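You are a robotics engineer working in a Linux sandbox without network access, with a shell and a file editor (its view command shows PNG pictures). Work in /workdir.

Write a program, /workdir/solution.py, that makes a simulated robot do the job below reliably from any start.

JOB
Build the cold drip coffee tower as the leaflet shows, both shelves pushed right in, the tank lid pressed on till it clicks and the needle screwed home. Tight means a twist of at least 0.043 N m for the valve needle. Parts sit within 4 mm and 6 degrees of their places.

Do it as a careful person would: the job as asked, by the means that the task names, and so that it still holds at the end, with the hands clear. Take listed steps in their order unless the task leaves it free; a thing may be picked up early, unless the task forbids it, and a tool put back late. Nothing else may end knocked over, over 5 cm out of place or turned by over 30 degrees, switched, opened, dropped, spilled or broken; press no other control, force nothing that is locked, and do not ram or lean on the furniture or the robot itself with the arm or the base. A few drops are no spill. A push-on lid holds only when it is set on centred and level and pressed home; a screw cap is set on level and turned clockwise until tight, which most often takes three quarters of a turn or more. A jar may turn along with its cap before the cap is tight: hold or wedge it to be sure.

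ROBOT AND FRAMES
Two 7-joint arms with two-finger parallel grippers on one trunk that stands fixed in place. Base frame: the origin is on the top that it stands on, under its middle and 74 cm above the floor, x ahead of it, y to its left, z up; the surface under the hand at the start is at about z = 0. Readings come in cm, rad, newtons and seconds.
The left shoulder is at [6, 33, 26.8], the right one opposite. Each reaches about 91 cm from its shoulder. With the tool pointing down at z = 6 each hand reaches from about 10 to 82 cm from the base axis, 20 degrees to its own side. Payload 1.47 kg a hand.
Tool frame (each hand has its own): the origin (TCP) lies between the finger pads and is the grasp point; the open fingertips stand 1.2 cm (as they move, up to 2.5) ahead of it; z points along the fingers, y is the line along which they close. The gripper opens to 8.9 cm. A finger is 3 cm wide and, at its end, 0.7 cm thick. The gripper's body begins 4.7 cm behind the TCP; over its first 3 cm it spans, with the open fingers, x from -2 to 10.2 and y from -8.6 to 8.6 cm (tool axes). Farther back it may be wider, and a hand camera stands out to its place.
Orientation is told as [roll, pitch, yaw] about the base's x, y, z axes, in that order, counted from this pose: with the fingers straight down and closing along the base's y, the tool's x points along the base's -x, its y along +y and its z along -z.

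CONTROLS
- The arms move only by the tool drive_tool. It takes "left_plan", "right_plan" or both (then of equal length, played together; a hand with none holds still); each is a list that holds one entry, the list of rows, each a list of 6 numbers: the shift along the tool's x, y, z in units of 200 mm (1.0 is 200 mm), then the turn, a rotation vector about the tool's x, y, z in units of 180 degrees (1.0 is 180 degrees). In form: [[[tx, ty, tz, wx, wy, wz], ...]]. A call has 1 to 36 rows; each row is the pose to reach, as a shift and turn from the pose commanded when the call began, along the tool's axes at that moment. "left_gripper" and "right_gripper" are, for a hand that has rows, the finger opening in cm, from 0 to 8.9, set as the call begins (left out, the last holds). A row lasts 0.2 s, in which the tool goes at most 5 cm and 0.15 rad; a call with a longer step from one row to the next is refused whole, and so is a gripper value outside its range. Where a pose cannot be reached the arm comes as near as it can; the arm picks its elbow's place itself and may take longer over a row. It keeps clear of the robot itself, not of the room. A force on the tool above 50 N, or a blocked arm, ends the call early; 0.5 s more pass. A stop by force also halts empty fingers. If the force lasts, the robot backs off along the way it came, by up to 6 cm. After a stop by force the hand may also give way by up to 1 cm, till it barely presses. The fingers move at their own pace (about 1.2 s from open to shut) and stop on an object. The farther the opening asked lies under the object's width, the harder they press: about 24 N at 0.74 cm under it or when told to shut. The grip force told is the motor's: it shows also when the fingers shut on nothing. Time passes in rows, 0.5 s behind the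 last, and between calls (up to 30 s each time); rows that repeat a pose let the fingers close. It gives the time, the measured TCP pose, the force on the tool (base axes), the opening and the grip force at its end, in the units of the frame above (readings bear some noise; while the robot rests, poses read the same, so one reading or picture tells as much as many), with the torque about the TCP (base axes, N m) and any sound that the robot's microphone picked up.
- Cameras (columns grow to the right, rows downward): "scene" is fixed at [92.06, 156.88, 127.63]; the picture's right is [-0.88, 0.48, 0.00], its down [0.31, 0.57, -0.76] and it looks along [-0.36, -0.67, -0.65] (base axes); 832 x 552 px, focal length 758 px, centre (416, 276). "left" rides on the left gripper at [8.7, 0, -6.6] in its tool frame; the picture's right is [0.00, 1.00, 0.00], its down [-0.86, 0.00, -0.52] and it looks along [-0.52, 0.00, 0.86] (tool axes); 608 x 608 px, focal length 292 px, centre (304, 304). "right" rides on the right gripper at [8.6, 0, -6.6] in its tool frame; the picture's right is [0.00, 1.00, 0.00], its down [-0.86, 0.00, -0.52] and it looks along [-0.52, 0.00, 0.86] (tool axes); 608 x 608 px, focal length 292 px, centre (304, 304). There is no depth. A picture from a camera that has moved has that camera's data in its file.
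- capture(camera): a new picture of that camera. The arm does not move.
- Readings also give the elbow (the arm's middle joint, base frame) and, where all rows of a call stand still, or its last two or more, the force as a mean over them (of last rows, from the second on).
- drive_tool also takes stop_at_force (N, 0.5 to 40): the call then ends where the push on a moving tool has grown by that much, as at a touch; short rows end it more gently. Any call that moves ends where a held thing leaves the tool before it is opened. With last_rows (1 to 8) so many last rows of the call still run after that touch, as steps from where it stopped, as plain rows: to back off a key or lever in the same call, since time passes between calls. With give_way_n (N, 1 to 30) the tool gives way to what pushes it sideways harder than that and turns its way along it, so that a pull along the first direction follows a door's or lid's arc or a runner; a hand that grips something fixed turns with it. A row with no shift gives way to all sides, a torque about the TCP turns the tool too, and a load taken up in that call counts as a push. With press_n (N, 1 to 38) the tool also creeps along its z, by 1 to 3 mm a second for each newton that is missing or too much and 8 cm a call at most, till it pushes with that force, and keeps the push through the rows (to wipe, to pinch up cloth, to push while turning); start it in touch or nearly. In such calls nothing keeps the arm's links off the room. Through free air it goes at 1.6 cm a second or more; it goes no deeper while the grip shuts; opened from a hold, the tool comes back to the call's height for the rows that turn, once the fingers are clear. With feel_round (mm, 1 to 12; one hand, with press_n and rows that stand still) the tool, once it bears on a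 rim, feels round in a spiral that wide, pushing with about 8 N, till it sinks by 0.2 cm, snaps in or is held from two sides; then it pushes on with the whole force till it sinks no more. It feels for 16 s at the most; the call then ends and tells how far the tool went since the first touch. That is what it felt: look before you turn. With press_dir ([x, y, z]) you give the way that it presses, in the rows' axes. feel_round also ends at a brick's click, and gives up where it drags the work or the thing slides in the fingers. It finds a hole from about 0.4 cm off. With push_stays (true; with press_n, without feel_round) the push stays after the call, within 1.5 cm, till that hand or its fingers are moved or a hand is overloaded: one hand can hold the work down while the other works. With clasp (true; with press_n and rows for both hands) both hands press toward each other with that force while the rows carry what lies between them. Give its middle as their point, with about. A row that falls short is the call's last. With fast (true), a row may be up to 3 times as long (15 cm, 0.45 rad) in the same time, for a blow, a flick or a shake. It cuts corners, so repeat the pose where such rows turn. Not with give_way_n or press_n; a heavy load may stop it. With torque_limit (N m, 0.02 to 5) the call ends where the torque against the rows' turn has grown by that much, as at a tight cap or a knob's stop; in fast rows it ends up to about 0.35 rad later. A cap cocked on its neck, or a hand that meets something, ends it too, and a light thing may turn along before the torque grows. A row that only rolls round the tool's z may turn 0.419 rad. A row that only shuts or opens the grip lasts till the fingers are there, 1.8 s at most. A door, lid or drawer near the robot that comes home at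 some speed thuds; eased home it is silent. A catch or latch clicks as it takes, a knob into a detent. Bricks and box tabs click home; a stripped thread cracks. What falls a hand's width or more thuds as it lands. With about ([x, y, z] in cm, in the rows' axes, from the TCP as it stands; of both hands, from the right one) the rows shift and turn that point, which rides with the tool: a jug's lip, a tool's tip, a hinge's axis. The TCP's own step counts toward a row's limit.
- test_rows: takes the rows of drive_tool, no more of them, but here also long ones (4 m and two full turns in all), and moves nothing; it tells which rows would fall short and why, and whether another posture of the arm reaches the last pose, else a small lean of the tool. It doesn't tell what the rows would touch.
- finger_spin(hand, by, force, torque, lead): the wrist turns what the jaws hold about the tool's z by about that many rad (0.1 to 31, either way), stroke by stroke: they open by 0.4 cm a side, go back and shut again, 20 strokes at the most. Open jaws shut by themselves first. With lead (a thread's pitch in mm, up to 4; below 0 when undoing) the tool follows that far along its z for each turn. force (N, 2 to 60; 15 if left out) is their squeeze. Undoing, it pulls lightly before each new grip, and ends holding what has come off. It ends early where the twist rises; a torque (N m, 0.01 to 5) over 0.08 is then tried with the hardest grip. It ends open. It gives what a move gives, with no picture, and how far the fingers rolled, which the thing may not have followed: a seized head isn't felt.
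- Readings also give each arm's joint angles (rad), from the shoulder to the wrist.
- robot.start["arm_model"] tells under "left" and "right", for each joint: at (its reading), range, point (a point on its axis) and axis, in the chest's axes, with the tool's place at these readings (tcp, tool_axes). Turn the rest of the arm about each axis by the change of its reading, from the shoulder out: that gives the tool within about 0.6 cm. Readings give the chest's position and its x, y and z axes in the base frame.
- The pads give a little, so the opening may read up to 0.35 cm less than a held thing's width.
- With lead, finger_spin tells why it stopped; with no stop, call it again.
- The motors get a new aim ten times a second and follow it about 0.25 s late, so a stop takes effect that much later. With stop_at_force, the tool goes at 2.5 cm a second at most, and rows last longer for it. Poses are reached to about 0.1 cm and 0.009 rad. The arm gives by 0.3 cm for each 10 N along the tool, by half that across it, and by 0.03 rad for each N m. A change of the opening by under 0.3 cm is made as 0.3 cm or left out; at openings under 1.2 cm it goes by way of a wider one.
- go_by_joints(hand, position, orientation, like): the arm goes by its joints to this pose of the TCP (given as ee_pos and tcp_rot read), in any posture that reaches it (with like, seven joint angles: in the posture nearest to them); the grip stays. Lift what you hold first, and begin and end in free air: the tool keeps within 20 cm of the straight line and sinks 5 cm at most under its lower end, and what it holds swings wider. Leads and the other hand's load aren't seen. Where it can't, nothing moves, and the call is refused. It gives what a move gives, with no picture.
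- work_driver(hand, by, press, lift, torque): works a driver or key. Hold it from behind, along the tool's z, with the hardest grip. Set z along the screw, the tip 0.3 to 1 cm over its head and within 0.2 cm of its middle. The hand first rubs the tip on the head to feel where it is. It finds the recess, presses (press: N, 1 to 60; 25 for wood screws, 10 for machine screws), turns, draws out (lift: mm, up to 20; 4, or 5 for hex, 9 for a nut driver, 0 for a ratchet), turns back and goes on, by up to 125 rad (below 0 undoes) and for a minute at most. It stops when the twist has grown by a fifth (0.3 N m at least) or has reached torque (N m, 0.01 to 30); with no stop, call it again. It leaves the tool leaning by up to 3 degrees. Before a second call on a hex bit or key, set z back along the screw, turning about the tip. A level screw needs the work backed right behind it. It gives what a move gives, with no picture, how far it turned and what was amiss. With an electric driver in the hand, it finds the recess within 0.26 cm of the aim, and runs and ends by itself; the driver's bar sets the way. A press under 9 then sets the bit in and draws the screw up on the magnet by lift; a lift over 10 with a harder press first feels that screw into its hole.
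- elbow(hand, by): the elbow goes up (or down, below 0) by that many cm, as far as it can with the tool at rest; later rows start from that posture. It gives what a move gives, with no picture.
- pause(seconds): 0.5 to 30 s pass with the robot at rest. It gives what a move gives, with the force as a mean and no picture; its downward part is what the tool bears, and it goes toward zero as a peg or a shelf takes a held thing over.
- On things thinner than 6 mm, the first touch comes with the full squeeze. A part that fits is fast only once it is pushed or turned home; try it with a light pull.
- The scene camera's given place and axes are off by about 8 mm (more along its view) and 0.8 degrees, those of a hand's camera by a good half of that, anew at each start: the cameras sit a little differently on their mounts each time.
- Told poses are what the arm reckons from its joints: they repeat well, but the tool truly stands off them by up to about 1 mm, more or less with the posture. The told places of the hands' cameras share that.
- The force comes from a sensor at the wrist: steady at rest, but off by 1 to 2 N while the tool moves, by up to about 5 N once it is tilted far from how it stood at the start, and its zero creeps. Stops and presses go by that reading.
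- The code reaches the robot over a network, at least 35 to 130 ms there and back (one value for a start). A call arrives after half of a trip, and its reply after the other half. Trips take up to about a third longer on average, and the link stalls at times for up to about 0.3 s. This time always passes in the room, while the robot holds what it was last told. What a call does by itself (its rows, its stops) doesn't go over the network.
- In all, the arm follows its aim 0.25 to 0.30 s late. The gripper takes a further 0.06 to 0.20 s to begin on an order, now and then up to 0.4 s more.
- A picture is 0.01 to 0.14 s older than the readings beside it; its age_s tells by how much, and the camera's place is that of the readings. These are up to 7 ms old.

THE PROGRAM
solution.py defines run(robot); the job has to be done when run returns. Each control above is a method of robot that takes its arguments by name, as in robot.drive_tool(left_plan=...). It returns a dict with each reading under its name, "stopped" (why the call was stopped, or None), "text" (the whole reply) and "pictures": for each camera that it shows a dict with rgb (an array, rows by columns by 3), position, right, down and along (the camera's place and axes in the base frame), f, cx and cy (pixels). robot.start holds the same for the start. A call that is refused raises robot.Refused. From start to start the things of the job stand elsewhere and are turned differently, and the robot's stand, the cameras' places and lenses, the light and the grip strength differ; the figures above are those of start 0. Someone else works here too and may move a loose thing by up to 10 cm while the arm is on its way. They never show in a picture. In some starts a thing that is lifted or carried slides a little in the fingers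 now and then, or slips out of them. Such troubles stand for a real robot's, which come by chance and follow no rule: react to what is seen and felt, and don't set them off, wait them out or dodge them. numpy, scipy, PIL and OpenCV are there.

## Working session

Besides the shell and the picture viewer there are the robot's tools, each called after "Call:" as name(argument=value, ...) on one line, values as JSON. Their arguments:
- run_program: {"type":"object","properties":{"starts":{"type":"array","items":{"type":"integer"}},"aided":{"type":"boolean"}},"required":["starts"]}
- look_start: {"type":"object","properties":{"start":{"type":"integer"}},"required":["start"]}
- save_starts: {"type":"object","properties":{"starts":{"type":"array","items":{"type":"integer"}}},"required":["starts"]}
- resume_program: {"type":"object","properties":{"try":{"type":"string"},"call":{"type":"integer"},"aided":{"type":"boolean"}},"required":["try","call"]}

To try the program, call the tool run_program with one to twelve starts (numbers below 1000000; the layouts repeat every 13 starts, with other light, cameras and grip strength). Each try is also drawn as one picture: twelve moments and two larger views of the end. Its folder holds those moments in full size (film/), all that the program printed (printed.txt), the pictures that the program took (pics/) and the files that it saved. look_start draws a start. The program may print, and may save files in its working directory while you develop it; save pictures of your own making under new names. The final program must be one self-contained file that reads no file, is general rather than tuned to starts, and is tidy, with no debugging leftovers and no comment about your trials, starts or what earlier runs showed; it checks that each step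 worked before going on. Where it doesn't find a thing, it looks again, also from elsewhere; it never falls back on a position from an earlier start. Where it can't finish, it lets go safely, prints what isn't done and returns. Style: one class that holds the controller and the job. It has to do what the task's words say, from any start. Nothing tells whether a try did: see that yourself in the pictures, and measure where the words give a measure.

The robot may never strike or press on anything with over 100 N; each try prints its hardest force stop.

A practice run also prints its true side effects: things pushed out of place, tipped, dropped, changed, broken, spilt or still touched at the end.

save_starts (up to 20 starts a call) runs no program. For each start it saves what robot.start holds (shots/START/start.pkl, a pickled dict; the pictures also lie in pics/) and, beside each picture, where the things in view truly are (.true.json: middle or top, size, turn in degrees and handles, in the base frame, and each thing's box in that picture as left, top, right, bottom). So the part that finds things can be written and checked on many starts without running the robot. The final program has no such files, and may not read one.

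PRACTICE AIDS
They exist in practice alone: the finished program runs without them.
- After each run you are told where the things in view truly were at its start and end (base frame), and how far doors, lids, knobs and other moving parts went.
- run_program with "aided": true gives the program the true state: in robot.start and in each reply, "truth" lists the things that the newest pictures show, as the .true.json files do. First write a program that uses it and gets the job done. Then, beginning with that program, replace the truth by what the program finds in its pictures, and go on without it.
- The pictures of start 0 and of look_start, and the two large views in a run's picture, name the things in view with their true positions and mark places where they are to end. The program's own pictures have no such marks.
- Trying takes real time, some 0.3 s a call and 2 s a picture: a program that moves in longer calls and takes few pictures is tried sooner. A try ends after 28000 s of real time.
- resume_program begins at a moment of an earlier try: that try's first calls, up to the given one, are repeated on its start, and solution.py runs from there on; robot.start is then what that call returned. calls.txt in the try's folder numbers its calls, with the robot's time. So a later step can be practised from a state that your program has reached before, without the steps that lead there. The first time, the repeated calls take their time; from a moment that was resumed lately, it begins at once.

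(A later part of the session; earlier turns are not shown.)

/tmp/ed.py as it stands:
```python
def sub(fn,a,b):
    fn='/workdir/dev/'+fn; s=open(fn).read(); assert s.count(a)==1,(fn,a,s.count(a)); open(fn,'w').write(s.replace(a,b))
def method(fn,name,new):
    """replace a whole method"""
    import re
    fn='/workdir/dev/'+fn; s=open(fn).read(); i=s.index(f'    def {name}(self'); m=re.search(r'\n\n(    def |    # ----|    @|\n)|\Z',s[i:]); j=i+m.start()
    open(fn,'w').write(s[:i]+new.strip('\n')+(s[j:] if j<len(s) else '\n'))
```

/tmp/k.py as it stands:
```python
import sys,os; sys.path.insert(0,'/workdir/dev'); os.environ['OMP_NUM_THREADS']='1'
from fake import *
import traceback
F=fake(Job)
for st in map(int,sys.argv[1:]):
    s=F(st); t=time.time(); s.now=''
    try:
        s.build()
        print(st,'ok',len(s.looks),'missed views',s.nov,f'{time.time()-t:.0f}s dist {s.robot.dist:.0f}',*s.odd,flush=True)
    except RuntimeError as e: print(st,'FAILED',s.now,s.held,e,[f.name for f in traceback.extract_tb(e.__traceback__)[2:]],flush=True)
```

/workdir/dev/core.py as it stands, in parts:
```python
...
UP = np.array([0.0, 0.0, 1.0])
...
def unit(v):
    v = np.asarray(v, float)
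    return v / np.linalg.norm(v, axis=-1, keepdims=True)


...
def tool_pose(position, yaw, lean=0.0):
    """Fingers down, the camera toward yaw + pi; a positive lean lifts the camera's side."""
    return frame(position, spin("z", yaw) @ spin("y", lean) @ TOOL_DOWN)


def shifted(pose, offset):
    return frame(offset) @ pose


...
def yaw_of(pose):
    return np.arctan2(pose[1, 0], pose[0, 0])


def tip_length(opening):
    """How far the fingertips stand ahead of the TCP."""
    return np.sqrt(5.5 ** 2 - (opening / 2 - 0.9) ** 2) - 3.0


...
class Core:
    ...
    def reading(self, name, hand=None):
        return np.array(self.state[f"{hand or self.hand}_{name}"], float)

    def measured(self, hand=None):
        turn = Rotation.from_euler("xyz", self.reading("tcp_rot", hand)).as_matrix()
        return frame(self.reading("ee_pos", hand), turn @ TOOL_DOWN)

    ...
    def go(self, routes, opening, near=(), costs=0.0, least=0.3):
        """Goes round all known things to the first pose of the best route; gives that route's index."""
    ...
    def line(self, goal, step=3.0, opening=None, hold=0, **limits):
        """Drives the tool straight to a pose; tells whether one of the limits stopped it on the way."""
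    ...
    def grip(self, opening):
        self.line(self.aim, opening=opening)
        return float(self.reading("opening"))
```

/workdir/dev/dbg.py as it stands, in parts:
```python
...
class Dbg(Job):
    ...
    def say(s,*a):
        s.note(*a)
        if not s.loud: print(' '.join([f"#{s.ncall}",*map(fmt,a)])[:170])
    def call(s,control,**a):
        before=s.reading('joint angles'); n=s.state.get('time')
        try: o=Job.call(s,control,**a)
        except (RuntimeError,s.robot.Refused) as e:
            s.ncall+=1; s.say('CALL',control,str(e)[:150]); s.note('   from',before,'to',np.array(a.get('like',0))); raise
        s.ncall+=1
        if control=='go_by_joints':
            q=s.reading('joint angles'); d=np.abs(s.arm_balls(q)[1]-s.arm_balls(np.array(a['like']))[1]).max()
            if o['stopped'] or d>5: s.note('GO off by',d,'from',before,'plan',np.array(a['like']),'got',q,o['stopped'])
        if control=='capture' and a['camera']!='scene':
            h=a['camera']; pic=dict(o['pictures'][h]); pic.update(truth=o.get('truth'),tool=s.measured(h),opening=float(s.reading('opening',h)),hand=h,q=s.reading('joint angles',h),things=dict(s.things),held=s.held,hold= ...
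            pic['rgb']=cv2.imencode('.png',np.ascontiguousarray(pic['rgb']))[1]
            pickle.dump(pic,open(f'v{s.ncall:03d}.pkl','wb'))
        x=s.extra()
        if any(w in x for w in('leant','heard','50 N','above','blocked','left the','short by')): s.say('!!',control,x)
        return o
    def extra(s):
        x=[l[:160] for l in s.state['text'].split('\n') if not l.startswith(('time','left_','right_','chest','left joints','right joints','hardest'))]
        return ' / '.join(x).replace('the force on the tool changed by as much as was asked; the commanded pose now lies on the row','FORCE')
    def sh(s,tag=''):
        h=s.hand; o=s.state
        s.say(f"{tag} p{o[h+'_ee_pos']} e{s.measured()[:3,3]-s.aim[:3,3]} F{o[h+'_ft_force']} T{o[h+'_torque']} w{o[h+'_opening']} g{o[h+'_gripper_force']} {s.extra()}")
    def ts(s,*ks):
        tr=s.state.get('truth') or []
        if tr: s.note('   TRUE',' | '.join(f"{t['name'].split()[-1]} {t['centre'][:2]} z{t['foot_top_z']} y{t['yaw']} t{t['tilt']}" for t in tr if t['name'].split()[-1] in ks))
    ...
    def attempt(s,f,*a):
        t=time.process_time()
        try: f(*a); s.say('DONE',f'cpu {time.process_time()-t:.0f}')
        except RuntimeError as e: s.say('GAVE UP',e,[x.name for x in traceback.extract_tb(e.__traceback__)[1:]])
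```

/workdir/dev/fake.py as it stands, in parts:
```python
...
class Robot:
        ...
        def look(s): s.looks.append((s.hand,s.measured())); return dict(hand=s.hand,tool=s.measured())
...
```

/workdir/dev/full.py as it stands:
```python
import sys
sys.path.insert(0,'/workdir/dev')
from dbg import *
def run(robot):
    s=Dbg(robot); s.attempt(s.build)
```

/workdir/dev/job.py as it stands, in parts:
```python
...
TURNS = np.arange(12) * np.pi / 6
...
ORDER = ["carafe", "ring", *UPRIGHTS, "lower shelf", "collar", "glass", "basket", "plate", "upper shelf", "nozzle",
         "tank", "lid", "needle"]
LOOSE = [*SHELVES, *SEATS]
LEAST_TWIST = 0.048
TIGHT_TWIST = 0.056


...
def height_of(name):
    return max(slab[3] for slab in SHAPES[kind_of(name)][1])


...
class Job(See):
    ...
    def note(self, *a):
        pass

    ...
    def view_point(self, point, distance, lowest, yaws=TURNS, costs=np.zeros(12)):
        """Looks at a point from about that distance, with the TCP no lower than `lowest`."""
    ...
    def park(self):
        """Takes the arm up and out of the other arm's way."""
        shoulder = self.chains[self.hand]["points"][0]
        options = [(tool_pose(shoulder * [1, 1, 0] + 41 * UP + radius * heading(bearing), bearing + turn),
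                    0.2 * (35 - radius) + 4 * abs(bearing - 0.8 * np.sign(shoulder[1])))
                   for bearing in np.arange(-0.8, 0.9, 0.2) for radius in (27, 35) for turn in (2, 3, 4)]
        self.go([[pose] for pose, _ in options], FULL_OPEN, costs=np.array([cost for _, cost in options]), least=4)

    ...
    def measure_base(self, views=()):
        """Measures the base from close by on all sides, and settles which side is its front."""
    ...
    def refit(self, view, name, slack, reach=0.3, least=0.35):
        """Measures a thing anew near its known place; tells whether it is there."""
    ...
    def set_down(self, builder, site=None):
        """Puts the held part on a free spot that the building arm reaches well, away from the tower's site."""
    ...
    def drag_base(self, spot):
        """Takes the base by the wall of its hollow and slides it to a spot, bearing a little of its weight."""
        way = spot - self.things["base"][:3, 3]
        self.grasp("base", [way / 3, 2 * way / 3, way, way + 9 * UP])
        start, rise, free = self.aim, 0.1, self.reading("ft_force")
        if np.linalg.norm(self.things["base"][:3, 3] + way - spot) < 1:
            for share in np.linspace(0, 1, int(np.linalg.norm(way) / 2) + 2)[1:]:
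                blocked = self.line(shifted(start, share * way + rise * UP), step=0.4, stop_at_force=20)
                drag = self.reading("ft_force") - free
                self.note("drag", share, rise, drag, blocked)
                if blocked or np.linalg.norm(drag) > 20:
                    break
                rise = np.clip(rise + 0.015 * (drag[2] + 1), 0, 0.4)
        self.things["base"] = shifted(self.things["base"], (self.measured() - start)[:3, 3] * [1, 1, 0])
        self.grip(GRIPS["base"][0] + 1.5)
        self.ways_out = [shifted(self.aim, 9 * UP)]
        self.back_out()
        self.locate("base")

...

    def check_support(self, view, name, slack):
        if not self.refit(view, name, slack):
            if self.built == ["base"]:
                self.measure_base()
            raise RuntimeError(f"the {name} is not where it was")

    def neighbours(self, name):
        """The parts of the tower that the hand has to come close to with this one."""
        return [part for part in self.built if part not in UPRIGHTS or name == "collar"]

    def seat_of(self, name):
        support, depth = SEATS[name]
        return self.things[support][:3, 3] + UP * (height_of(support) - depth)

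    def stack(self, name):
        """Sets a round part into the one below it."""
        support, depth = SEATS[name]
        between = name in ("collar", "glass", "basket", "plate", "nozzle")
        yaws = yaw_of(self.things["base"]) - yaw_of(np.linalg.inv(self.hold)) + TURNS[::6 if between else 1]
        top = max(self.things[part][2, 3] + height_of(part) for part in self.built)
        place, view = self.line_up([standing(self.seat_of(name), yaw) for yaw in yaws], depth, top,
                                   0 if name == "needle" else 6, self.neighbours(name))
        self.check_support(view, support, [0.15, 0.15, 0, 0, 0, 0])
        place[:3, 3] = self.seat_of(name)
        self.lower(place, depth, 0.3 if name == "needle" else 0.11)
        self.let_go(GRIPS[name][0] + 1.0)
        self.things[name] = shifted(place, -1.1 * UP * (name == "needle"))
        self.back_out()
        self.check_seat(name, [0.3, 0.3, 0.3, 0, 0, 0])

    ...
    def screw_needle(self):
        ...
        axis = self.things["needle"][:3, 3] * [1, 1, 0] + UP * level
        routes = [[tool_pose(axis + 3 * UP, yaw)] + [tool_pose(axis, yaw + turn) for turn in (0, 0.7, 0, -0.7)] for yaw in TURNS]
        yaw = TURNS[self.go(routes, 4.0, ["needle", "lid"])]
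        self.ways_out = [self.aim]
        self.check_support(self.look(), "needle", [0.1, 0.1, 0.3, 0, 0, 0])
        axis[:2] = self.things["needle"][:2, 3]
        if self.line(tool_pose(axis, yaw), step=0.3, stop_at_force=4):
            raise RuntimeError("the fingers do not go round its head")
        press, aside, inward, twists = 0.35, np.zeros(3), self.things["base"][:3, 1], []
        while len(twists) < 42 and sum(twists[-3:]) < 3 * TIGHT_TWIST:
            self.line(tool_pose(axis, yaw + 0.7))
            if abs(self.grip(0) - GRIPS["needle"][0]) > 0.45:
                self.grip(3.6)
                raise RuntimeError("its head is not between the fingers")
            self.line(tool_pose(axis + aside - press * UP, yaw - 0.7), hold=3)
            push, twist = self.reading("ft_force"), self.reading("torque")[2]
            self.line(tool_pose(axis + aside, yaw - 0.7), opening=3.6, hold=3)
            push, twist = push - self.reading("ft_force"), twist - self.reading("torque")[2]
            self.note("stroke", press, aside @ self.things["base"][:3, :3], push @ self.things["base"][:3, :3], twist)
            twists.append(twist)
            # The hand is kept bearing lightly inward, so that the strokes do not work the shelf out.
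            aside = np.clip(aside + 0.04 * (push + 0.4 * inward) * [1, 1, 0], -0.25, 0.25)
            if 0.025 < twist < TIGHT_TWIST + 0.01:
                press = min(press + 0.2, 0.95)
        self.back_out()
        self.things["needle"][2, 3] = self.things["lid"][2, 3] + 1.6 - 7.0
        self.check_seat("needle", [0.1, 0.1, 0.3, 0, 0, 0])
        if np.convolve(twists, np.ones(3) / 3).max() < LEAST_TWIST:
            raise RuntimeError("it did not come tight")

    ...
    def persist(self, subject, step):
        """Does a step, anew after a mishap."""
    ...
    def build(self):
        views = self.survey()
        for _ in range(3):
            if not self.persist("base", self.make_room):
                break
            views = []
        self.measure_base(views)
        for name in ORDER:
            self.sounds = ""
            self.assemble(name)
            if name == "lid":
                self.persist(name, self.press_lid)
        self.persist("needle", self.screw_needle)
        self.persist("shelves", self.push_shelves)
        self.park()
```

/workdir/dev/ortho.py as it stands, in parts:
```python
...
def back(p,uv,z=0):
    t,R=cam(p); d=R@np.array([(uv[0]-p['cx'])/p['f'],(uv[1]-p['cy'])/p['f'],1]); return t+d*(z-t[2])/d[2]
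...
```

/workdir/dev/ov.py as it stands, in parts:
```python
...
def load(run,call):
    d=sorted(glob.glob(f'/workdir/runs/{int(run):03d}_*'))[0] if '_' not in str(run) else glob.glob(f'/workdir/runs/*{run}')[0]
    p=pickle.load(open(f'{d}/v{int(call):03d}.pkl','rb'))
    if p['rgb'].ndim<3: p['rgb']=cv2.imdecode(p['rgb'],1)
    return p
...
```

```bash
cd /workdir; for r in 6 15 16; do echo "== $r"; grep -E "stroke" runs/041_start$r/log.txt | awk 'NR<=3||NR==12||NR>=24' | cut -c1-150;  tail -12 runs/041_start$r/log.txt | grep -v stroke| cut -c1-260; done; echo; awk -F'[# ]' '$2>=288 && $2<=312' runs/041_start16/log.txt | cut -c1-200;  awk -F'[# ]' '$2>=400 && $2<=460' runs/041_start16/log.txt | cut -c1-200
```

```text
== 6
#503 stroke 0.35 [0. 0. 0.] [0.09 0.8  7.  ] 0.00
#507 stroke 0.35 [0.   0.05 0.  ] [0.23 0.28 6.4 ] 0.01
#511 stroke 0.35 [0.01 0.07 0.  ] [-0.09  0.11  6.6 ] 0.01
#547 stroke 0.35 [-0.09  0.08  0.  ] [-0.23 -0.28  6.3 ] 0.00
#595 stroke 0.35 [-0.1   0.12  0.  ] [-0.14 -0.39  8.4 ] 0.01
#599 stroke 0.35 [-0.1   0.12  0.  ] [-0.16 -0.59  6.3 ] 0.01
#603 stroke 0.35 [-0.11  0.11  0.  ] [-0.02 -1.1   6.6 ] 0.01
#607 stroke 0.35 [-0.11  0.08  0.  ] [-0.11 -0.09  6.5 ] 0.04
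#611 stroke 0.55 [-0.11  0.09  0.  ] [-0.5   0.96  9.7 ] 0.05
#615 stroke 0.75 [-0.13  0.15  0.  ] [-0.43 -0.26 12.8 ] 0.07
#619 stroke 0.75 [-0.15  0.15  0.  ] [-0.34 -0.37 14.4 ] 0.06
#621 refit needle 0.55 [ 0.01 -0.06  0.01] [28.63 -13.85 24.51 y-24.3 t0.0]
#621    TRUE needle [28.5, -13.9] z[24.4, 32.9] y57.0 t0
#626 refit lower shelf 0.84 [-0.01 -0.04 -0.  ] [28.56 -13.91 10.58 y96.5 t0.0]
#626 shelf lower shelf [-0.04 -0.14 10.58 y0.4 t0.0]
#626    TRUE base [28.5, -13.8] z[0.0, 2.6] y-84.0 t0 | shelf [30.0, -13.7] z[22.2, 23.2] y95.0 t0 | shelf [30.2, -13.6] z[10.6, 11.6] y96.0 t0 | tank [28.5, -13.9] z[23.3, 30.4] y-97.0 t0 | needle [28.5, -13.9] z[24.4, 32.9] y57.0 t0
#629 refit upper shelf 0.88 [ 0.01 -0.1  -0.  ] [28.48 -13.93 22.16 y95.5 t0.0]
#629 shelf upper shelf [-0.05 -0.06 22.16 y-0.7 t0.0]
#629    TRUE base [28.5, -13.8] z[0.0, 2.6] y-84.0 t0 | shelf [30.0, -13.7] z[22.2, 23.2] y95.0 t0 | shelf [30.2, -13.6] z[10.6, 11.6] y96.0 t0 | tank [28.5, -13.9] z[23.3, 30.4] y-97.0 t0 | needle [28.5, -13.9] z[24.4, 32.9] y57.0 t0
#632 DONE cpu 207
== 15
#405 stroke 0.35 [0. 0. 0.] [-0.39  0.41  6.8 ] 0.00
#409 stroke 0.35 [-0.02  0.03  0.  ] [-0.39  0.41  8.  ] 0.01
#413 stroke 0.35 [-0.03  0.07  0.  ] [-0.77  0.93  7.2 ] 0.00
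#449 stroke 0.35 [-0.11  0.09  0.  ] [-0.52 -0.58  6.  ] 0.00
#497 stroke 0.35 [-0.01  0.13  0.  ] [-0.32 -0.59  6.5 ] 0.02
#501 stroke 0.35 [-0.03  0.12  0.  ] [-0.29  0.31  6.7 ] 0.01
#505 stroke 0.35 [-0.04  0.15  0.  ] [ 0.69 -0.42  5.8 ] 0.02
#509 stroke 0.35 [-0.01  0.15  0.  ] [-0.5  -0.08  6.4 ] 0.04
#513 stroke 0.55 [-0.03  0.16  0.  ] [-0.02 -0.5   9.4 ] 0.05
#517 stroke 0.75 [-0.03  0.16  0.  ] [-0.09  0.2  12.5 ] 0.06
#521 stroke 0.95 [-0.03  0.19  0.  ] [-0.29  0.31 16.1 ] 0.06
#523 refit needle 0.75 [ 0.07  0.   -0.12] [30.73 19.99 24.37 y-28.1 t0.0]
#523    TRUE needle [30.7, 20.1] z[24.4, 32.9] y90.0 t0
#528 refit lower shelf 0.84 [-0.    0.04 -0.  ] [30.56 19.97 10.59 y2.1 t0.0]
#528 shelf lower shelf [-0.01 -0.15 10.59 y0.1 t0.0]
#528    TRUE base [30.6, 20.1] z[0.0, 2.6] y2.0 t0 | shelf [30.7, 18.3] z[10.6, 11.6] y2.0 t0 | shelf [30.6, 18.5] z[22.2, 23.2] y1.0 t0 | tank [30.7, 20.1] z[23.3, 30.4] y96.0 t0 | needle [30.7, 20.1] z[24.4, 32.9] y90.0 t0
#532 refit upper shelf 0.84 [ 0.04 -0.05 -0.  ] [30.61 20.00 22.16 y0.8 t0.0]
#532 shelf upper shelf [0.04 -0.11 22.16 y-1.2 t0.0]
#532    TRUE base [30.6, 20.1] z[0.0, 2.6] y2.0 t0 | shelf [30.7, 18.3] z[10.6, 11.6] y2.0 t0 | shelf [30.6, 18.5] z[22.2, 23.2] y1.0 t0 | tank [30.7, 20.1] z[23.3, 30.4] y96.0 t0 | needle [30.7, 20.1] z[24.4, 32.9] y90.0 t0
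#538 refit upper shelf 0.91 [-0.    0.07  0.  ] [30.61 20.07 22.16 y1.0 t0.0]
#538 shelf upper shelf [0.04 -0.05 22.16 y-1.0 t0.0]
#538    TRUE base [30.6, 20.1] z[0.0, 2.6] y2.0 t0 | shelf [30.7, 18.3] z[10.6, 11.6] y2.0 t0 | shelf [30.7, 18.5] z[22.2, 23.2] y1.0 t0 | tank [30.7, 20.0] z[23.3, 30.4] y97.0 t0 | needle [30.7, 20.0] z[24.4, 32.9] y91.0 t0
#539 DONE cpu 98
== 16
#467 stroke 0.35 [0. 0. 0.] [ 0.27 -0.61  6.  ] 0.01
#471 stroke 0.35 [ 0.01 -0.01  0.  ] [-0.27 -0.95  5.8 ] 0.01
#475 stroke 0.35 [-0.   -0.03  0.  ] [-0.44  0.1   6.5 ] 0.01
#511 stroke 0.35 [-0.02  0.02  0.  ] [-0.15  0.13  6.5 ] 0.01
#559 stroke 0.35 [-0.01 -0.    0.  ] [-0.26 -0.31  6.3 ] 0.02
#563 stroke 0.35 [-0.02  0.    0.  ] [-0.28 -0.03  7.6 ] 0.02
#567 stroke 0.35 [-0.03  0.02  0.  ] [-0.3  -0.67  5.8 ] 0.02
#571 stroke 0.35 [-0.04  0.01  0.  ] [0.37 0.6  6.  ] 0.02
#575 stroke 0.35 [-0.03  0.05  0.  ] [-0.46 -0.4   6.  ] 0.04
#579 stroke 0.55 [-0.04  0.05  0.  ] [-0.54 -1.11  8.7 ] 0.05
#583 stroke 0.75 [-0.07  0.02  0.  ] [-0.08  0.06 11.9 ] 0.06
#587 stroke 0.95 [-0.07  0.04  0.  ] [-0.15  0.13 14.7 ] 0.07
#589 refit needle 0.68 [-0.04  0.03 -0.12] [39.07 29.23 24.38 y69.2 t0.0]
#589    TRUE needle [39.1, 29.1] z[24.4, 32.9] y127.0 t0
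#593 refit lower shelf 0.90 [-0.03  0.04 -0.  ] [39.02 29.04 10.62 y39.8 t0.0]
#593 shelf lower shelf [-0.03 0.22 10.62 y-0.1 t0.0]
#593    TRUE base [39.0, 28.9] z[0.0, 2.6] y40.0 t0 | shelf [40.1, 27.8] z[10.6, 11.6] y40.0 t0 | shelf [40.1, 27.8] z[22.2, 23.2] y40.0 t0 | tank [39.1, 29.1] z[23.3, 30.4] y-113.0 t0 | needle [39.1, 29.1] z[24.4, 32.9] y127.0 t0
#596 refit upper shelf 0.89 [ 0.03  0.02 -0.  ] [39.10 28.96 22.17 y39.6 t0.0]
#596 shelf upper shelf [-0.02 0.10 22.17 y-0.3 t0.0]
#596    TRUE base [39.0, 28.9] z[0.0, 2.6] y40.0 t0 | shelf [40.1, 27.8] z[10.6, 11.6] y40.0 t0 | shelf [40.1, 27.8] z[22.2, 23.2] y40.0 t0 | tank [39.1, 29.1] z[23.3, 30.4] y-113.0 t0 | needle [39.1, 29.1] z[24.4, 32.9] y127.0 t0
#597 DONE cpu 115

#289 refit upper shelf 0.85 [-0.06  0.02  0.  ] [34.65 -17.97 0.00 y163.1 t0.0]
#290 grip upper shelf 2.79 27.9 [-0.    0.06 -0.02]
#294 CALL go_by_joints it slipped out of the fingers
#294    from [0.86 0.16 0.02 2.19 0.12 0.74 1.98] to [ 0.33 -0.01  0.04  1.97 -0.05  1.27 -0.49]
#294 upper shelf: it slipped out of the fingers
#296 search upper shelf 0.94 [40.14 8.97 0.00 y81.4 t0.0]
#299 refit upper shelf 0.97 [0.06 0.05 0.  ] [40.20 9.01 0.00 y81.4 t0.0]
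#302 refit upper shelf 0.82 [-0.    0.04  0.  ] [40.20 9.06 0.00 y81.3 t0.0]
#303 grip upper shelf 2.79 28.3 [-0.02  0.04 -0.01]
#307    TRUE shelf [40.0, 27.8] z[10.6, 11.6] y40.0 t0 | shelf [46.0, 20.8] z[21.8, 23.3] y40.0 t3
#307 hold upper shelf 0.47 [0.06 0.02 0.  ] [-0.46  0.01 -0.15]
#307 hold upper shelf 0.83 [-0.16 -0.03  0.03] [0.02 2.4  0.36]
#307    belief [44.97 22.09 21.98 y39.5 t2.5]
#401 refit needle 0.69 [0.06 0.07 0.  ] [22.40 45.56 0.21 y62.7 t81.9]
#404 refit needle 0.64 [-0.15  0.17  0.  ] [22.25 45.72 0.21 y63.8 t81.9]
#405 grip needle 2.35 27.9 [-0.04  0.05  0.06]
#409 CALL go_by_joints it found no way there; nothing moved
#409    from [ 0.02 -0.48 -0.52  2.35  1.71 -0.22  0.46] to [-0.62 -0.35 -0.16  1.94  0.67  0.49  2.83]
#410 CALL go_by_joints it found no way there; nothing moved
#410    from [ 0.02 -0.48 -0.52  2.35  1.71 -0.22  0.46] to [-0.3  -0.41 -0.33  2.15  1.18  0.14  1.66]
#414 CALL go_by_joints it found no way there; nothing moved
#414    from [-0.64 -0.35 -0.14  1.94  0.69  0.5   2.82] to [-1.18 -0.22  0.09  2.11 -0.53  1.19 -0.88]
#418 CALL go_by_joints it found no way there; nothing moved
#418    from [-0.61 -0.35 -0.31  2.42 -1.12 -0.02 -1.61] to [-0.04 -0.47 -0.7   2.72 -1.68 -1.22 -2.37]
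#421    TRUE needle [39.1, 29.0] z[34.6, 43.2] y175.0 t1
#421 hold needle 0.45 [ 0.03 -0.    0.  ] [0.   0.   0.26]
#421 hold needle 0.51 [ 0.01 -0.    0.03] [ 0.01 -0.33  0.27]
#421    belief [39.06 29.01 34.46 y138.8 t0.2]
#421 refit lid 0.20 [0.   0.03 0.  ] [39.04 29.05 29.91 y-49.9 t0.0]
#421 needle: the lid is not where it was
#425    TRUE needle [39.1, 29.0] z[34.7, 43.2] y168.0 t1
#425 hold needle 0.70 [ 0.03 -0.03  0.  ] [ 0.11 -0.    0.03]
#425 hold needle 0.61 [-0.05 -0.02  0.07] [ 0.08 -2.06  0.14]
#425    belief [39.04 28.99 34.50 y131.7 t0.0]
#425 refit lid 0.09 [-0.09  0.04  0.  ] [38.95 29.06 29.91 y-49.9 t0.0]
#425 needle: the lid is not where it was
#437 refit needle 0.76 [ 0.19 -0.21  0.  ] [35.54 63.33 0.21 y119.6 t81.9]
#440 refit needle 0.85 [0.09 0.05 0.  ] [35.62 63.38 0.21 y119.1 t81.9]
#441 grip needle 2.35 27.7 [-0.   -0.02 -0.01]
#446    TRUE needle [39.1, 29.1] z[34.5, 43.0] y103.0 t0
#446 hold needle 0.86 [ 0.01 -0.03  0.  ] [ 0.04 -0.01  0.12]
#446 hold needle 0.87 [-0.04 -0.02  0.06] [ 0.03 -0.15  0.11]
#446    belief [39.00 29.08 34.49 y69.2 t0.2]
#446 refit lid 0.67 [0.03 0.17 0.  ] [39.07 29.19 29.91 y-49.9 t0.0]
#454 lowered (0, 0) -0.37 [-0.4  0.7  0.4]
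#458 refit needle 0.65 [ 0.09  0.03 -0.16] [39.16 29.23 24.95 y69.2 t0.0]
#458    TRUE needle [39.1, 29.0] z[25.0, 33.5] y103.0 t0
#458 SAVED screw 790.00
```

```bash
cd /workdir; grep -nE "SAVED screw|refit needle" runs/041_start15/log.txt | tail -4; cat > solution.py <<'E'
import sys
sys.path.insert(0,'/workdir/dev')
from dbg import *
def drag(s):
    s.hand='left'; s.sh('in'); toward=unit([15,1.5,0])
    for rise,step in ((0.3,0.15),(0.3,0.4),(0.6,0.4),(1.0,0.4),(0.1,0.4)):
        start=s.aim; z=start[2,3] if 'z' not in locals() else z
        s.line(shifted(start,UP*(z+rise-start[2,3])),hold=2); s.sh(f'rise {rise}')
        for k in range(2):
            r=s.line(shifted(s.aim,1.3*toward),step=step,stop_at_force=20); s.sh(f'  {step}')
    s.look(); s.ts('base')
def run(robot):
    s=Dbg(robot); s.loud=True
    if s.state['time']<300: return drag(s)
    s.__dict__.update(pickle.load(open('/workdir/runs/041_start15/st_screw.pkl','rb'))); s.aims['left']=s.measured('left')
    m=s.measured(); yaw=TURNS[np.argmax(np.cos(TURNS-0.7-(yaw_of(m)+np.pi)))]
    level=s.things['lid'][2,3]+1.6+0.9+tip_length(2.36); aside=np.array([0,.13,0]); axis=m[:3,3]*[1,1,0]-aside+UP*level
    print(m[:3,3],level,yaw)
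    def ang():
        s.call('capture',camera='left'); t={x['name'].split()[-1]:x for x in s.state['truth']}
        return ' '.join(f"{k} {t[k]['yaw']:.0f} z{t[k]['foot_top_z'][0]}" for k in ('needle','lid','tank','nozzle') if k in t)+f" rel {(t['needle']['yaw']-t['lid']['yaw'])%360:.0f}"
    for press in (.35,)*8+(.55,.55,.75,.75,.95,.95,1.2,1.2,1.5,1.5):
        s.line(tool_pose(axis,yaw+0.7)); s.grip(0)
        s.line(tool_pose(axis+aside-press*UP,yaw-0.7),hold=3); F,T=s.reading('ft_force'),s.reading('torque')[2]; z=s.measured()[2,3]-level
        s.line(tool_pose(axis+aside,yaw-0.7),opening=3.6,hold=3)
        print(press,f'z{z:.2f}',F-s.reading('ft_force'),f"{T-s.reading('torque')[2]:.2f}",ang(),s.extra()[:40])
E
```

```text
201:#397 refit needle 0.71 [ 0.04  0.03 -0.15] [30.72 20.03 24.94 y-28.1 t0.0]
203:#397 SAVED screw 668.80
204:#400 refit needle 0.73 [-0.06 -0.05 -0.02] [30.66 19.98 24.92 y-28.1 t0.0]
235:#523 refit needle 0.75 [ 0.07  0.   -0.12] [30.73 19.99 24.37 y-28.1 t0.0]
```

Call:
resume_program(try="041_start0", call=80, aided=true)

```text
start 0: the program ran to its end; ended at 176 s after 16 calls; force stops 1, the hardest at 50 N; side effects: tower base is still touched; picture: runs/042_start0/film.png
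truly, at the start (base frame, cm): slate base middle [20.0, 25.8, 1.3], turned -92.0 degrees; slotted upright middle [28.9, 1.5, 12.8], turned 91.0 degrees; slotted shelf middle [48.6, 20.1, 0.5], turned -153.0 degrees; slotted upright middle [28.8, 7.0, 12.8], turned 91.0 degrees; slotted shelf middle [40.3, -15.5, 0.5], turned 134.0 degrees; coffee carafe middle [35.1, 24.4, 3.6], turned 93.0 degrees; funnel ring middle [33.9, 42.3, 0.9], turned -41.0 degrees; rubber collar middle [56.6, 40.7, 0.9], turned 6.0 degrees; brew glass middle [26.8, 70.4, 3.1], turned -81.0 degrees; coffee basket middle [30.4, 55.8, 2.0], turned 59.0 degrees; shower plate middle [43.4, 39.7, 1.2], turned -79.0 degrees; drip nozzle middle [46.0, 47.5, 1.2], turned 154.0 degrees; water tank middle [46.4, 72.7, 3.6], turned 1.0 degrees; tank lid middle [49.7, 60.0, 0.8], turned -100.0 degrees; valve needle middle [11.7, 11.0, 0.8], turned -144.0 degrees; parts block middle [28.8, 7.0, 2.3], turned 91.0 degrees
truly, at the end (base frame, cm): slate base middle [31.0, 26.2, 1.3], turned -87.0 degrees; slotted upright middle [28.9, 1.5, 12.8], turned 91.0 degrees; slotted shelf middle [48.6, 20.1, 0.5], turned -153.0 degrees; slotted upright middle [28.8, 7.0, 12.8], turned 91.0 degrees; slotted shelf middle [40.3, -15.5, 0.5], turned 134.0 degrees; coffee carafe middle [45.5, 2.8, 3.6], turned 34.0 degrees; funnel ring middle [33.9, 42.3, 0.9], turned -41.0 degrees; rubber collar middle [56.6, 40.7, 0.9], turned 6.0 degrees; brew glass middle [26.8, 70.4, 3.1], turned -81.0 degrees; coffee basket middle [30.4, 55.8, 2.0], turned 59.0 degrees; shower plate middle [43.4, 39.7, 1.2], turned -79.0 degrees; drip nozzle middle [46.0, 47.5, 1.2], turned 154.0 degrees; water tank middle [46.4, 72.7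, 3.6], turned 1.0 degrees; tank lid middle [49.7, 60.0, 0.8], turned -100.0 degrees; valve needle middle [11.7, 11.0, 0.8], turned -144.0 degrees; parts block middle [28.8, 7.0, 2.3], turned 91.0 degrees
#0 in p[24.2, 25.01, 3.91] e[0. 0. 0.] F[-0.8, 3.1, 1.7] T[-0.11, -0.05, -0.38] w3.48 g23.9 
#1 rise 0.3 p[24.15, 25.0, 3.94] e[-0.05 -0.01 -0.27] F[-0.8, 2.5, -8.2] T[-0.07, -0.11, -0.23] w3.48 g24.1 
#2   0.15 p[25.53, 25.13, 3.94] e[ 0.04 -0.01 -0.27] F[-0.8, -0.9, -9.1] T[0.03, -0.2, 0.17] w3.44 g24.2 
#3   0.15 p[26.8, 25.21, 3.99] e[ 0.01 -0.06 -0.22] F[-2.1, -0.1, -7.7] T[-0.09, -0.18, 0.06] w3.44 g24.0 
#4 rise 0.3 p[26.81, 25.21, 3.99] e[ 0.02 -0.06 -0.22] F[-1.6, 0.5, -7.3] T[-0.2, -0.14, 0.0] w3.44 g23.3 
#5   0.4 p[28.05, 25.4, 4.02] e[-0.03  0.   -0.19] F[-4.6, -0.2, -3.6] T[-0.05, -0.21, 0.07] w3.44 g23.6 
#6   0.4 p[29.36, 25.54, 4.08] e[-0.01  0.01 -0.13] F[-4.4, 0.5, -3.1] T[-0.13, 0.05, 0.0] w3.44 g24.1 
#7 rise 0.6 p[29.48, 25.52, 4.27] e[ 0.11 -0.01 -0.24] F[0.6, -0.2, -9.4] T[0.08, -0.23, 0.01] w3.44 g23.7 
#8   0.4 p[30.71, 25.65, 4.25] e[ 0.04 -0.01 -0.26] F[-2.4, 0.8, -6.6] T[-0.16, 0.09, -0.11] w3.44 g24.2 
#9   0.4 p[32.04, 25.76, 4.39] e[ 0.08 -0.03 -0.12] F[-4.7, -0.8, -2.9] T[0.09, 0.1, 0.08] w3.4 g23.5 
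#10 rise 1.0 p[32.03, 25.79, 4.68] e[ 0.07  0.   -0.23] F[-0.6, 0.0, -8.4] T[0.1, -0.19, 0.02] w3.37 g23.7 
#11   0.4 p[33.35, 26.01, 4.64] e[ 0.1   0.09 -0.27] F[-1.8, 0.8, -7.1] T[0.08, 0.07, 0.04] w3.29 g23.8 
#12   0.4 p[34.6, 26.05, 4.72] e[ 0.05  0.01 -0.19] F[-3.6, -0.1, -3.6] T[0.02, 0.18, -0.11] w3.26 g23.8 
#13 rise 0.1 p[34.61, 26.06, 4.72] e[0.06 0.02 0.71] F[-11.9, 6.1, 22.9] T[0.03, 0.27, -0.1] w3.26 g23.8 
#14 !! drive_tool stops so far: 1, the hardest at 50 N / stopped in row 4 (left hand): the force on the tool passed its limit at 50 N (the readings are from after the stop); the commanded pose is now the measured one
#14   0.4 p[34.92, 26.05, 4.68] e[0. 0. 0.] F[1.6, 0.8, -1.1] T[0.04, 0.3, 0.05] w3.26 g23.6 stops so far: 1, the hardest at 50 N / stopped in row 4 (left hand): the force on the tool passed its limit at 50 N (the readings are from after the stop); the commanded pose is now the measured one
#15 !! drive_tool stops so far: 1, the hardest at 50 N
#15   0.4 p[35.59, 26.14, 4.72] e[-0.62 -0.04  0.04] F[-9.9, 0.4, 5.8] T[-0.01, 0.19, 0.09] w3.18 g23.3 stops so far: 1, the hardest at 50 N
#16    TRUE base [31.0, 26.2] z[0.0, 2.6] y-87.0 t0
```

Call:
resume_program(try="041_start15", call=485, aided=true)

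```text
start 15: the program ran to its end; ended at 1039 s after 90 calls; force stops 0; side effects: none; picture: runs/043_start15/film.png
truly, at the start (base frame, cm): slate base middle [30.6, 20.1, 1.3], turned 2.0 degrees; slotted upright middle [29.4, -2.9, 12.8], turned 110.0 degrees; slotted shelf middle [49.6, 17.3, 0.5], turned 8.0 degrees; slotted upright middle [27.6, 2.3, 12.8], turned 110.0 degrees; slotted shelf middle [51.3, -6.6, 0.5], turned 118.0 degrees; coffee carafe middle [39.0, 75.4, 3.6], turned 79.0 degrees; funnel ring middle [39.4, 47.5, 0.9], turned 169.0 degrees; rubber collar middle [51.3, 42.2, 0.9], turned 56.0 degrees; brew glass middle [47.1, 30.2, 3.1], turned 164.0 degrees; coffee basket middle [26.7, 33.0, 2.0], turned -71.0 degrees; shower plate middle [41.1, 39.5, 1.2], turned -30.0 degrees; drip nozzle middle [55.6, 30.1, 1.2], turned -18.0 degrees; water tank middle [30.2, 58.6, 3.6], turned 75.0 degrees; tank lid middle [52.7, 65.9, 0.8], turned -63.0 degrees; valve needle middle [36.5, 30.6, 0.8], turned 2.0 degrees; parts block middle [27.6, 2.3, 2.3], turned 110.0 degrees
truly, at the end (base frame, cm): slate base middle [30.6, 20.1, 1.3], turned 2.0 degrees; slotted upright middle [25.4, 19.9, 13.2], turned 1.0 degrees; slotted shelf middle [30.7, 18.3, 11.1], turned 2.0 degrees; slotted upright middle [35.8, 20.2, 13.2], turned 1.0 degrees; slotted shelf middle [30.6, 18.3, 22.7], turned -1.0 degrees; coffee carafe middle [30.7, 20.2, 4.4], turned -9.0 degrees; funnel ring middle [30.7, 20.2, 8.2], turned 108.0 degrees; rubber collar middle [30.6, 19.9, 11.7], turned -93.0 degrees; brew glass middle [30.6, 19.9, 14.0], turned 106.0 degrees; coffee basket middle [30.5, 19.9, 16.1], turned 140.0 degrees; drip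 nozzle middle [30.6, 20.0, 23.2], turned -140.0 degrees; water tank middle [30.6, 20.0, 26.8], turned 136.0 degrees; tank lid middle [30.6, 20.0, 30.6], turned -20.0 degrees; valve needle middle [30.6, 20.0, 28.7], turned 113.0 degrees; parts block middle [27.6, 2.3, 2.3], turned 110.0 degrees
[30.6  20.01 34.88] 34.887464899164684 2.0943951023931953
0.35 z-0.08 [-0.2  0.9  6.6] 0.01 needle 11 z24.5 lid -173 z29.8 tank -35 z23.3 nozzle -137 z22.1 rel 184 taken
0.35 z0.03 [0.5 0.6 7.8] 0.01 needle -68 z24.5 lid -173 z29.8 tank -35 z23.3 nozzle -137 z22.1 rel 105 taken
0.35 z-0.03 [0.  0.5 6.2] 0.00 needle -149 z24.5 lid -173 z29.8 tank -35 z23.3 nozzle -137 z22.1 rel 24 taken
0.35 z-0.03 [ 0.  -0.2  6.3] 0.00 needle 131 z24.5 lid -173 z29.8 tank -35 z23.3 nozzle -137 z22.1 rel 304 taken
0.35 z-0.05 [ 0.3 -0.3  5.7] 0.01 needle 50 z24.4 lid -173 z29.8 tank -35 z23.3 nozzle -137 z22.1 rel 223 taken
0.35 z-0.02 [-0.3 -0.2  6.7] 0.06 needle -30 z24.4 lid -177 z29.8 tank -40 z23.3 nozzle -137 z22.1 rel 147 taken
0.35 z0.04 [-0.3 -0.6  8.2] 0.04 needle -110 z24.4 lid 105 z29.8 tank -117 z23.3 nozzle -137 z22.1 rel 145 taken
0.35 z0.04 [-0.3  0.1  7.5] 0.04 needle 169 z24.4 lid 26 z29.8 tank 164 z23.3 nozzle -138 z22.1 rel 143 taken
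0.55 z-0.03 [-0.5  0.1  9. ] 0.05 needle 89 z24.4 lid -51 z29.8 tank 87 z23.3 nozzle -138 z22.1 rel 140 taken
0.55 z-0.02 [ 0.  -0.1  8.7] 0.04 needle 9 z24.4 lid -130 z29.8 tank 8 z23.3 nozzle -138 z22.1 rel 139 taken
0.75 z-0.02 [ 0.4  0.8 12.5] 0.07 needle -71 z24.4 lid 155 z29.8 tank -66 z23.3 nozzle -138 z22.1 rel 134 taken
0.75 z0.00 [ 0.3  1.3 12.5] 0.07 needle -150 z24.4 lid 76 z29.8 tank -145 z23.3 nozzle -139 z22.1 rel 134 taken
0.95 z-0.09 [ 0.1  1.8 14.5] 0.06 needle 132 z24.4 lid -2 z29.8 tank 140 z23.3 nozzle -139 z22.1 rel 134 taken
0.95 z0.00 [ 0.   0.6 15.5] 0.07 needle 53 z24.4 lid -81 z29.8 tank 62 z23.3 nozzle -139 z22.1 rel 134 taken
1.2 z-0.16 [-0.5  1.  19.1] 0.06 needle -23 z24.4 lid -156 z29.8 tank -10 z23.3 nozzle -139 z22.1 rel 133 taken
1.2 z-0.22 [-0.8  0.  16.7] 0.08 needle -99 z24.4 lid 127 z29.8 tank -84 z23.3 nozzle -139 z22.1 rel 134 taken
1.5 z-0.36 [-0.4  0.6 20.1] 0.06 needle -177 z24.4 lid 49 z29.8 tank -158 z23.3 nozzle -140 z22.1 rel 134 taken
1.5 z-0.35 [-0.7  0.5 20.3] 0.06 needle 113 z24.4 lid -20 z29.8 tank 136 z23.3 nozzle -140 z22.1 rel 133 taken
```

```bash
cd /workdir; python3 - <<'E'
import sys; sys.path.insert(0,'/tmp')
from ed import *
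c='core.py'; j='job.py'
sub(j,'start, rise, free = self.aim, 0.1, self.reading("ft_force")','start, rise, free = self.aim, 0.3, self.reading("ft_force")')
sub(j,'''        if np.linalg.norm(self.things["base"][:3, 3] + way - spot) < 1:
''','''        if np.linalg.norm(self.things["base"][:3, 3] + way - spot) < 1:
            self.line(shifted(start, rise * UP))
''')
sub(j,"step=0.4, stop_at_force=20)","step=0.3, stop_at_force=20)")
sub(j,"rise = np.clip(rise + 0.015 * (drag[2] + 1), 0, 0.4)","rise = np.clip(rise + 0.02 * (drag[2] + 5), 0.2, 0.8)")
sub(j,"bearing a little of its weight","bearing part of its weight")
sub(j,"LEAST_TWIST = 0.048\nTIGHT_TWIST = 0.056\n","# The needle is tight at 0.043 N m; the strokes go on till the wrist reads well over that.\nLEAST_TWIST, AMPLE_TWIST = 0.048, 0.055\n")
sub(j,'''        press, aside, inward, twists = 0.35, np.zeros(3), self.things["base"][:3, 1], []
        while len(twists) < 42 and sum(twists[-3:]) < 3 * TIGHT_TWIST:
''','''        aside, inward, seated, twists = np.zeros(3), self.things["base"][:3, 1], False, [0.0]
        for _ in range(45):
''')
sub(j,"self.line(tool_pose(axis + aside - press * UP, yaw - 0.7), hold=3)","self.line(tool_pose(axis + aside - UP * (0.8 if seated else 0.35), yaw - 0.7), hold=3)")
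sub(j,'''self.note("stroke", press, aside''','''self.note("stroke", seated, aside''')
sub(j,'''            twists.append(twist)
''','''            twists += [twist] * seated
            if np.mean(twists[-2:]) > AMPLE_TWIST or len(twists) > 7:
                break
            seated = bool(twist > 0.028)
''')
sub(j,'''            if 0.025 < twist < TIGHT_TWIST + 0.01:
                press = min(press + 0.2, 0.95)
''','')
sub(j,"np.convolve(twists, np.ones(3) / 3).max()","np.convolve(twists, (0.5, 0.5)).max()")
method(j,'check_seat','''
    def seen_in_place(self, name, slack):
        """Measures a part of the tower from new viewpoints; tells whether it is there."""
        top = self.things[name][:3, 3] + UP * height_of(name)
        return any(self.refit(view, name, slack) for yaws in (TURNS[:6], TURNS[6:])
                   for view in self.view_point(top, 26, top[2] + 4, yaws))

    def check_seat(self, name, slack):
        place = self.things[name]
        if not self.refit(self.look(), name, slack) and not self.seen_in_place(name, slack):
            self.astray[name] = self.things.pop(name)[:3, 3] * [1, 1, 0]
            raise RuntimeError("it is not to be seen in its place")
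        if np.abs(self.things[name] - place)[:3, 3].max() > 0.35:
            raise RuntimeError("it does not sit right")
''')
method(j,'check_support','''
    def check_support(self, view, name, slack):
        """Measures what the held part is to go into, from elsewhere if need be; then comes back."""
        if self.refit(view, name, slack):
            return
        lined_up, self.ways_out = self.aim, []
        if self.seen_in_place(name, slack):
            self.go([[lined_up]], float(self.reading("opening")), least=-0.5)
            self.ways_out = [self.aim]
            return
        if self.built == ["base"]:
            self.measure_base()
        raise RuntimeError(f"the {name} is not where it was")
''')
sub(j,'''        self.persist("shelves", self.push_shelves)
        self.park()
''','''        self.persist("shelves", self.push_shelves)
''')
s=open('/workdir/dev/job.py').read()
s+='''
    def put_away(self):
        """Puts down what the hand still holds and takes it clear."""
        for step in (self.back_out, lambda: self.held and self.set_down(self.hand), self.park):
            try:
                step()
            except (RuntimeError, self.robot.Refused) as trouble:
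                print(f"clearing away: {trouble}")

    def work(self):
        try:
            self.build()
            print("The tower is built.")
        except (RuntimeError, self.robot.Refused) as trouble:
            missing = [name for name in ORDER if name not in self.built]
            print(f"Not finished: {trouble}. Parts not in place: {', '.join(missing) or 'none'}.")
        self.put_away()
'''
open('/workdir/dev/job.py','w').write(s)
open('/workdir/dev/full.py','w').write('''import sys
sys.path.insert(0,'/workdir/dev')
from dbg import *
def run(robot):
    s=Dbg(robot); s.attempt(s.work)
''')
sub('dbg.py',"s.say('CALL',control,str(e)[:150]); s.note","(s.note if 'no way' in str(e) else s.say)('CALL',control,str(e)[:150]); s.note")
sub('dbg.py',"            s.ncall+=1; (s.note","            s.ncall+=isinstance(e,RuntimeError); (s.note")
sub('dbg.py',"('leant','heard','50 N'","('leant','heard: th','heard: cr','passed its limit'")
E
sed -n '/def screw_needle/,/def shelf_is_in/p' dev/job.py; cp dev/full.py solution.py; OMP_NUM_THREADS=1 python3 /tmp/k.py 10
```

```text
    def screw_needle(self):
        """Screws the needle home in short strokes, pressing so that the tank holds against the twist."""
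        self.grip(4.0)
        level = self.things["lid"][2, 3] + 1.6 + 0.9 + tip_length(GRIPS["needle"][0])
        axis = self.things["needle"][:3, 3] * [1, 1, 0] + UP * level
        routes = [[tool_pose(axis + 3 * UP, yaw)] + [tool_pose(axis, yaw + turn) for turn in (0, 0.7, 0, -0.7)] for yaw in TURNS]
        yaw = TURNS[self.go(routes, 4.0, ["needle", "lid"])]
        self.ways_out = [self.aim]
        self.check_support(self.look(), "needle", [0.1, 0.1, 0.3, 0, 0, 0])
        axis[:2] = self.things["needle"][:2, 3]
        if self.line(tool_pose(axis, yaw), step=0.3, stop_at_force=4):
            raise RuntimeError("the fingers do not go round its head")
        aside, inward, seated, twists = np.zeros(3), self.things["base"][:3, 1], False, [0.0]
        for _ in range(45):
            self.line(tool_pose(axis, yaw + 0.7))
            if abs(self.grip(0) - GRIPS["needle"][0]) > 0.45:
                self.grip(3.6)
                raise RuntimeError("its head is not between the fingers")
            self.line(tool_pose(axis + aside - UP * (0.8 if seated else 0.35), yaw - 0.7), hold=3)
            push, twist = self.reading("ft_force"), self.reading("torque")[2]
            self.line(tool_pose(axis + aside, yaw - 0.7), opening=3.6, hold=3)
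            push, twist = push - self.reading("ft_force"), twist - self.reading("torque")[2]
            self.note("stroke", seated, aside @ self.things["base"][:3, :3], push @ self.things["base"][:3, :3], twist)
            twists += [twist] * seated
            if np.mean(twists[-2:]) > AMPLE_TWIST or len(twists) > 7:
                break
            seated = bool(twist > 0.028)
            # The hand is kept bearing lightly inward, so that the strokes do not work the shelf out.
            aside = np.clip(aside + 0.04 * (push + 0.4 * inward) * [1, 1, 0], -0.25, 0.25)
        self.back_out()
        self.things["needle"][2, 3] = self.things["lid"][2, 3] + 1.6 - 7.0
        self.check_seat("needle", [0.1, 0.1, 0.3, 0, 0, 0])
        if np.convolve(twists, (0.5, 0.5)).max() < LEAST_TWIST:
            raise RuntimeError("it did not come tight")

    def shelf_is_in(self, name):
   drag [30.2 25.6] [31.7 21.1] 28.0
   grasp base [ 0.   -4.3   3.64] 0.0
10 ok 78 missed views 0 67s dist 87
```

```bash
cd /workdir; python3 - <<'E'
import sys; sys.path.insert(0,'/tmp')
from ed import *
j='job.py'
sub(j,'''        self.things["needle"][2, 3] = self.things["lid"][2, 3] + 1.6 - 7.0
        self.check_seat("needle", [0.1, 0.1, 0.3, 0, 0, 0])
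''','''        home = self.things["needle"][2, 3] = self.things["lid"][2, 3] + 1.6 - 7.0
        self.check_support(self.look(), "needle", [0.1, 0.1, 0.3, 0, 0, 0])
        if self.things["needle"][2, 3] > home + 0.35:
            raise RuntimeError("it is not home")
''')
sub(j,'''        lined_up, self.ways_out = self.aim, []
''','''        lined_up, opening, self.ways_out = self.aim, float(self.reading("opening")), []
''')
sub(j,'''self.go([[lined_up]], float(self.reading("opening")), least=-0.5)''','''self.go([[lined_up]], opening, [name], least=-0.5)''')
sub(j,'"""Measures what the held part is to go into, from elsewhere if need be; then comes back."""','"""Measures the part that the hand is lined up with, from elsewhere if need be."""')
E
```

```text
(no output)
```

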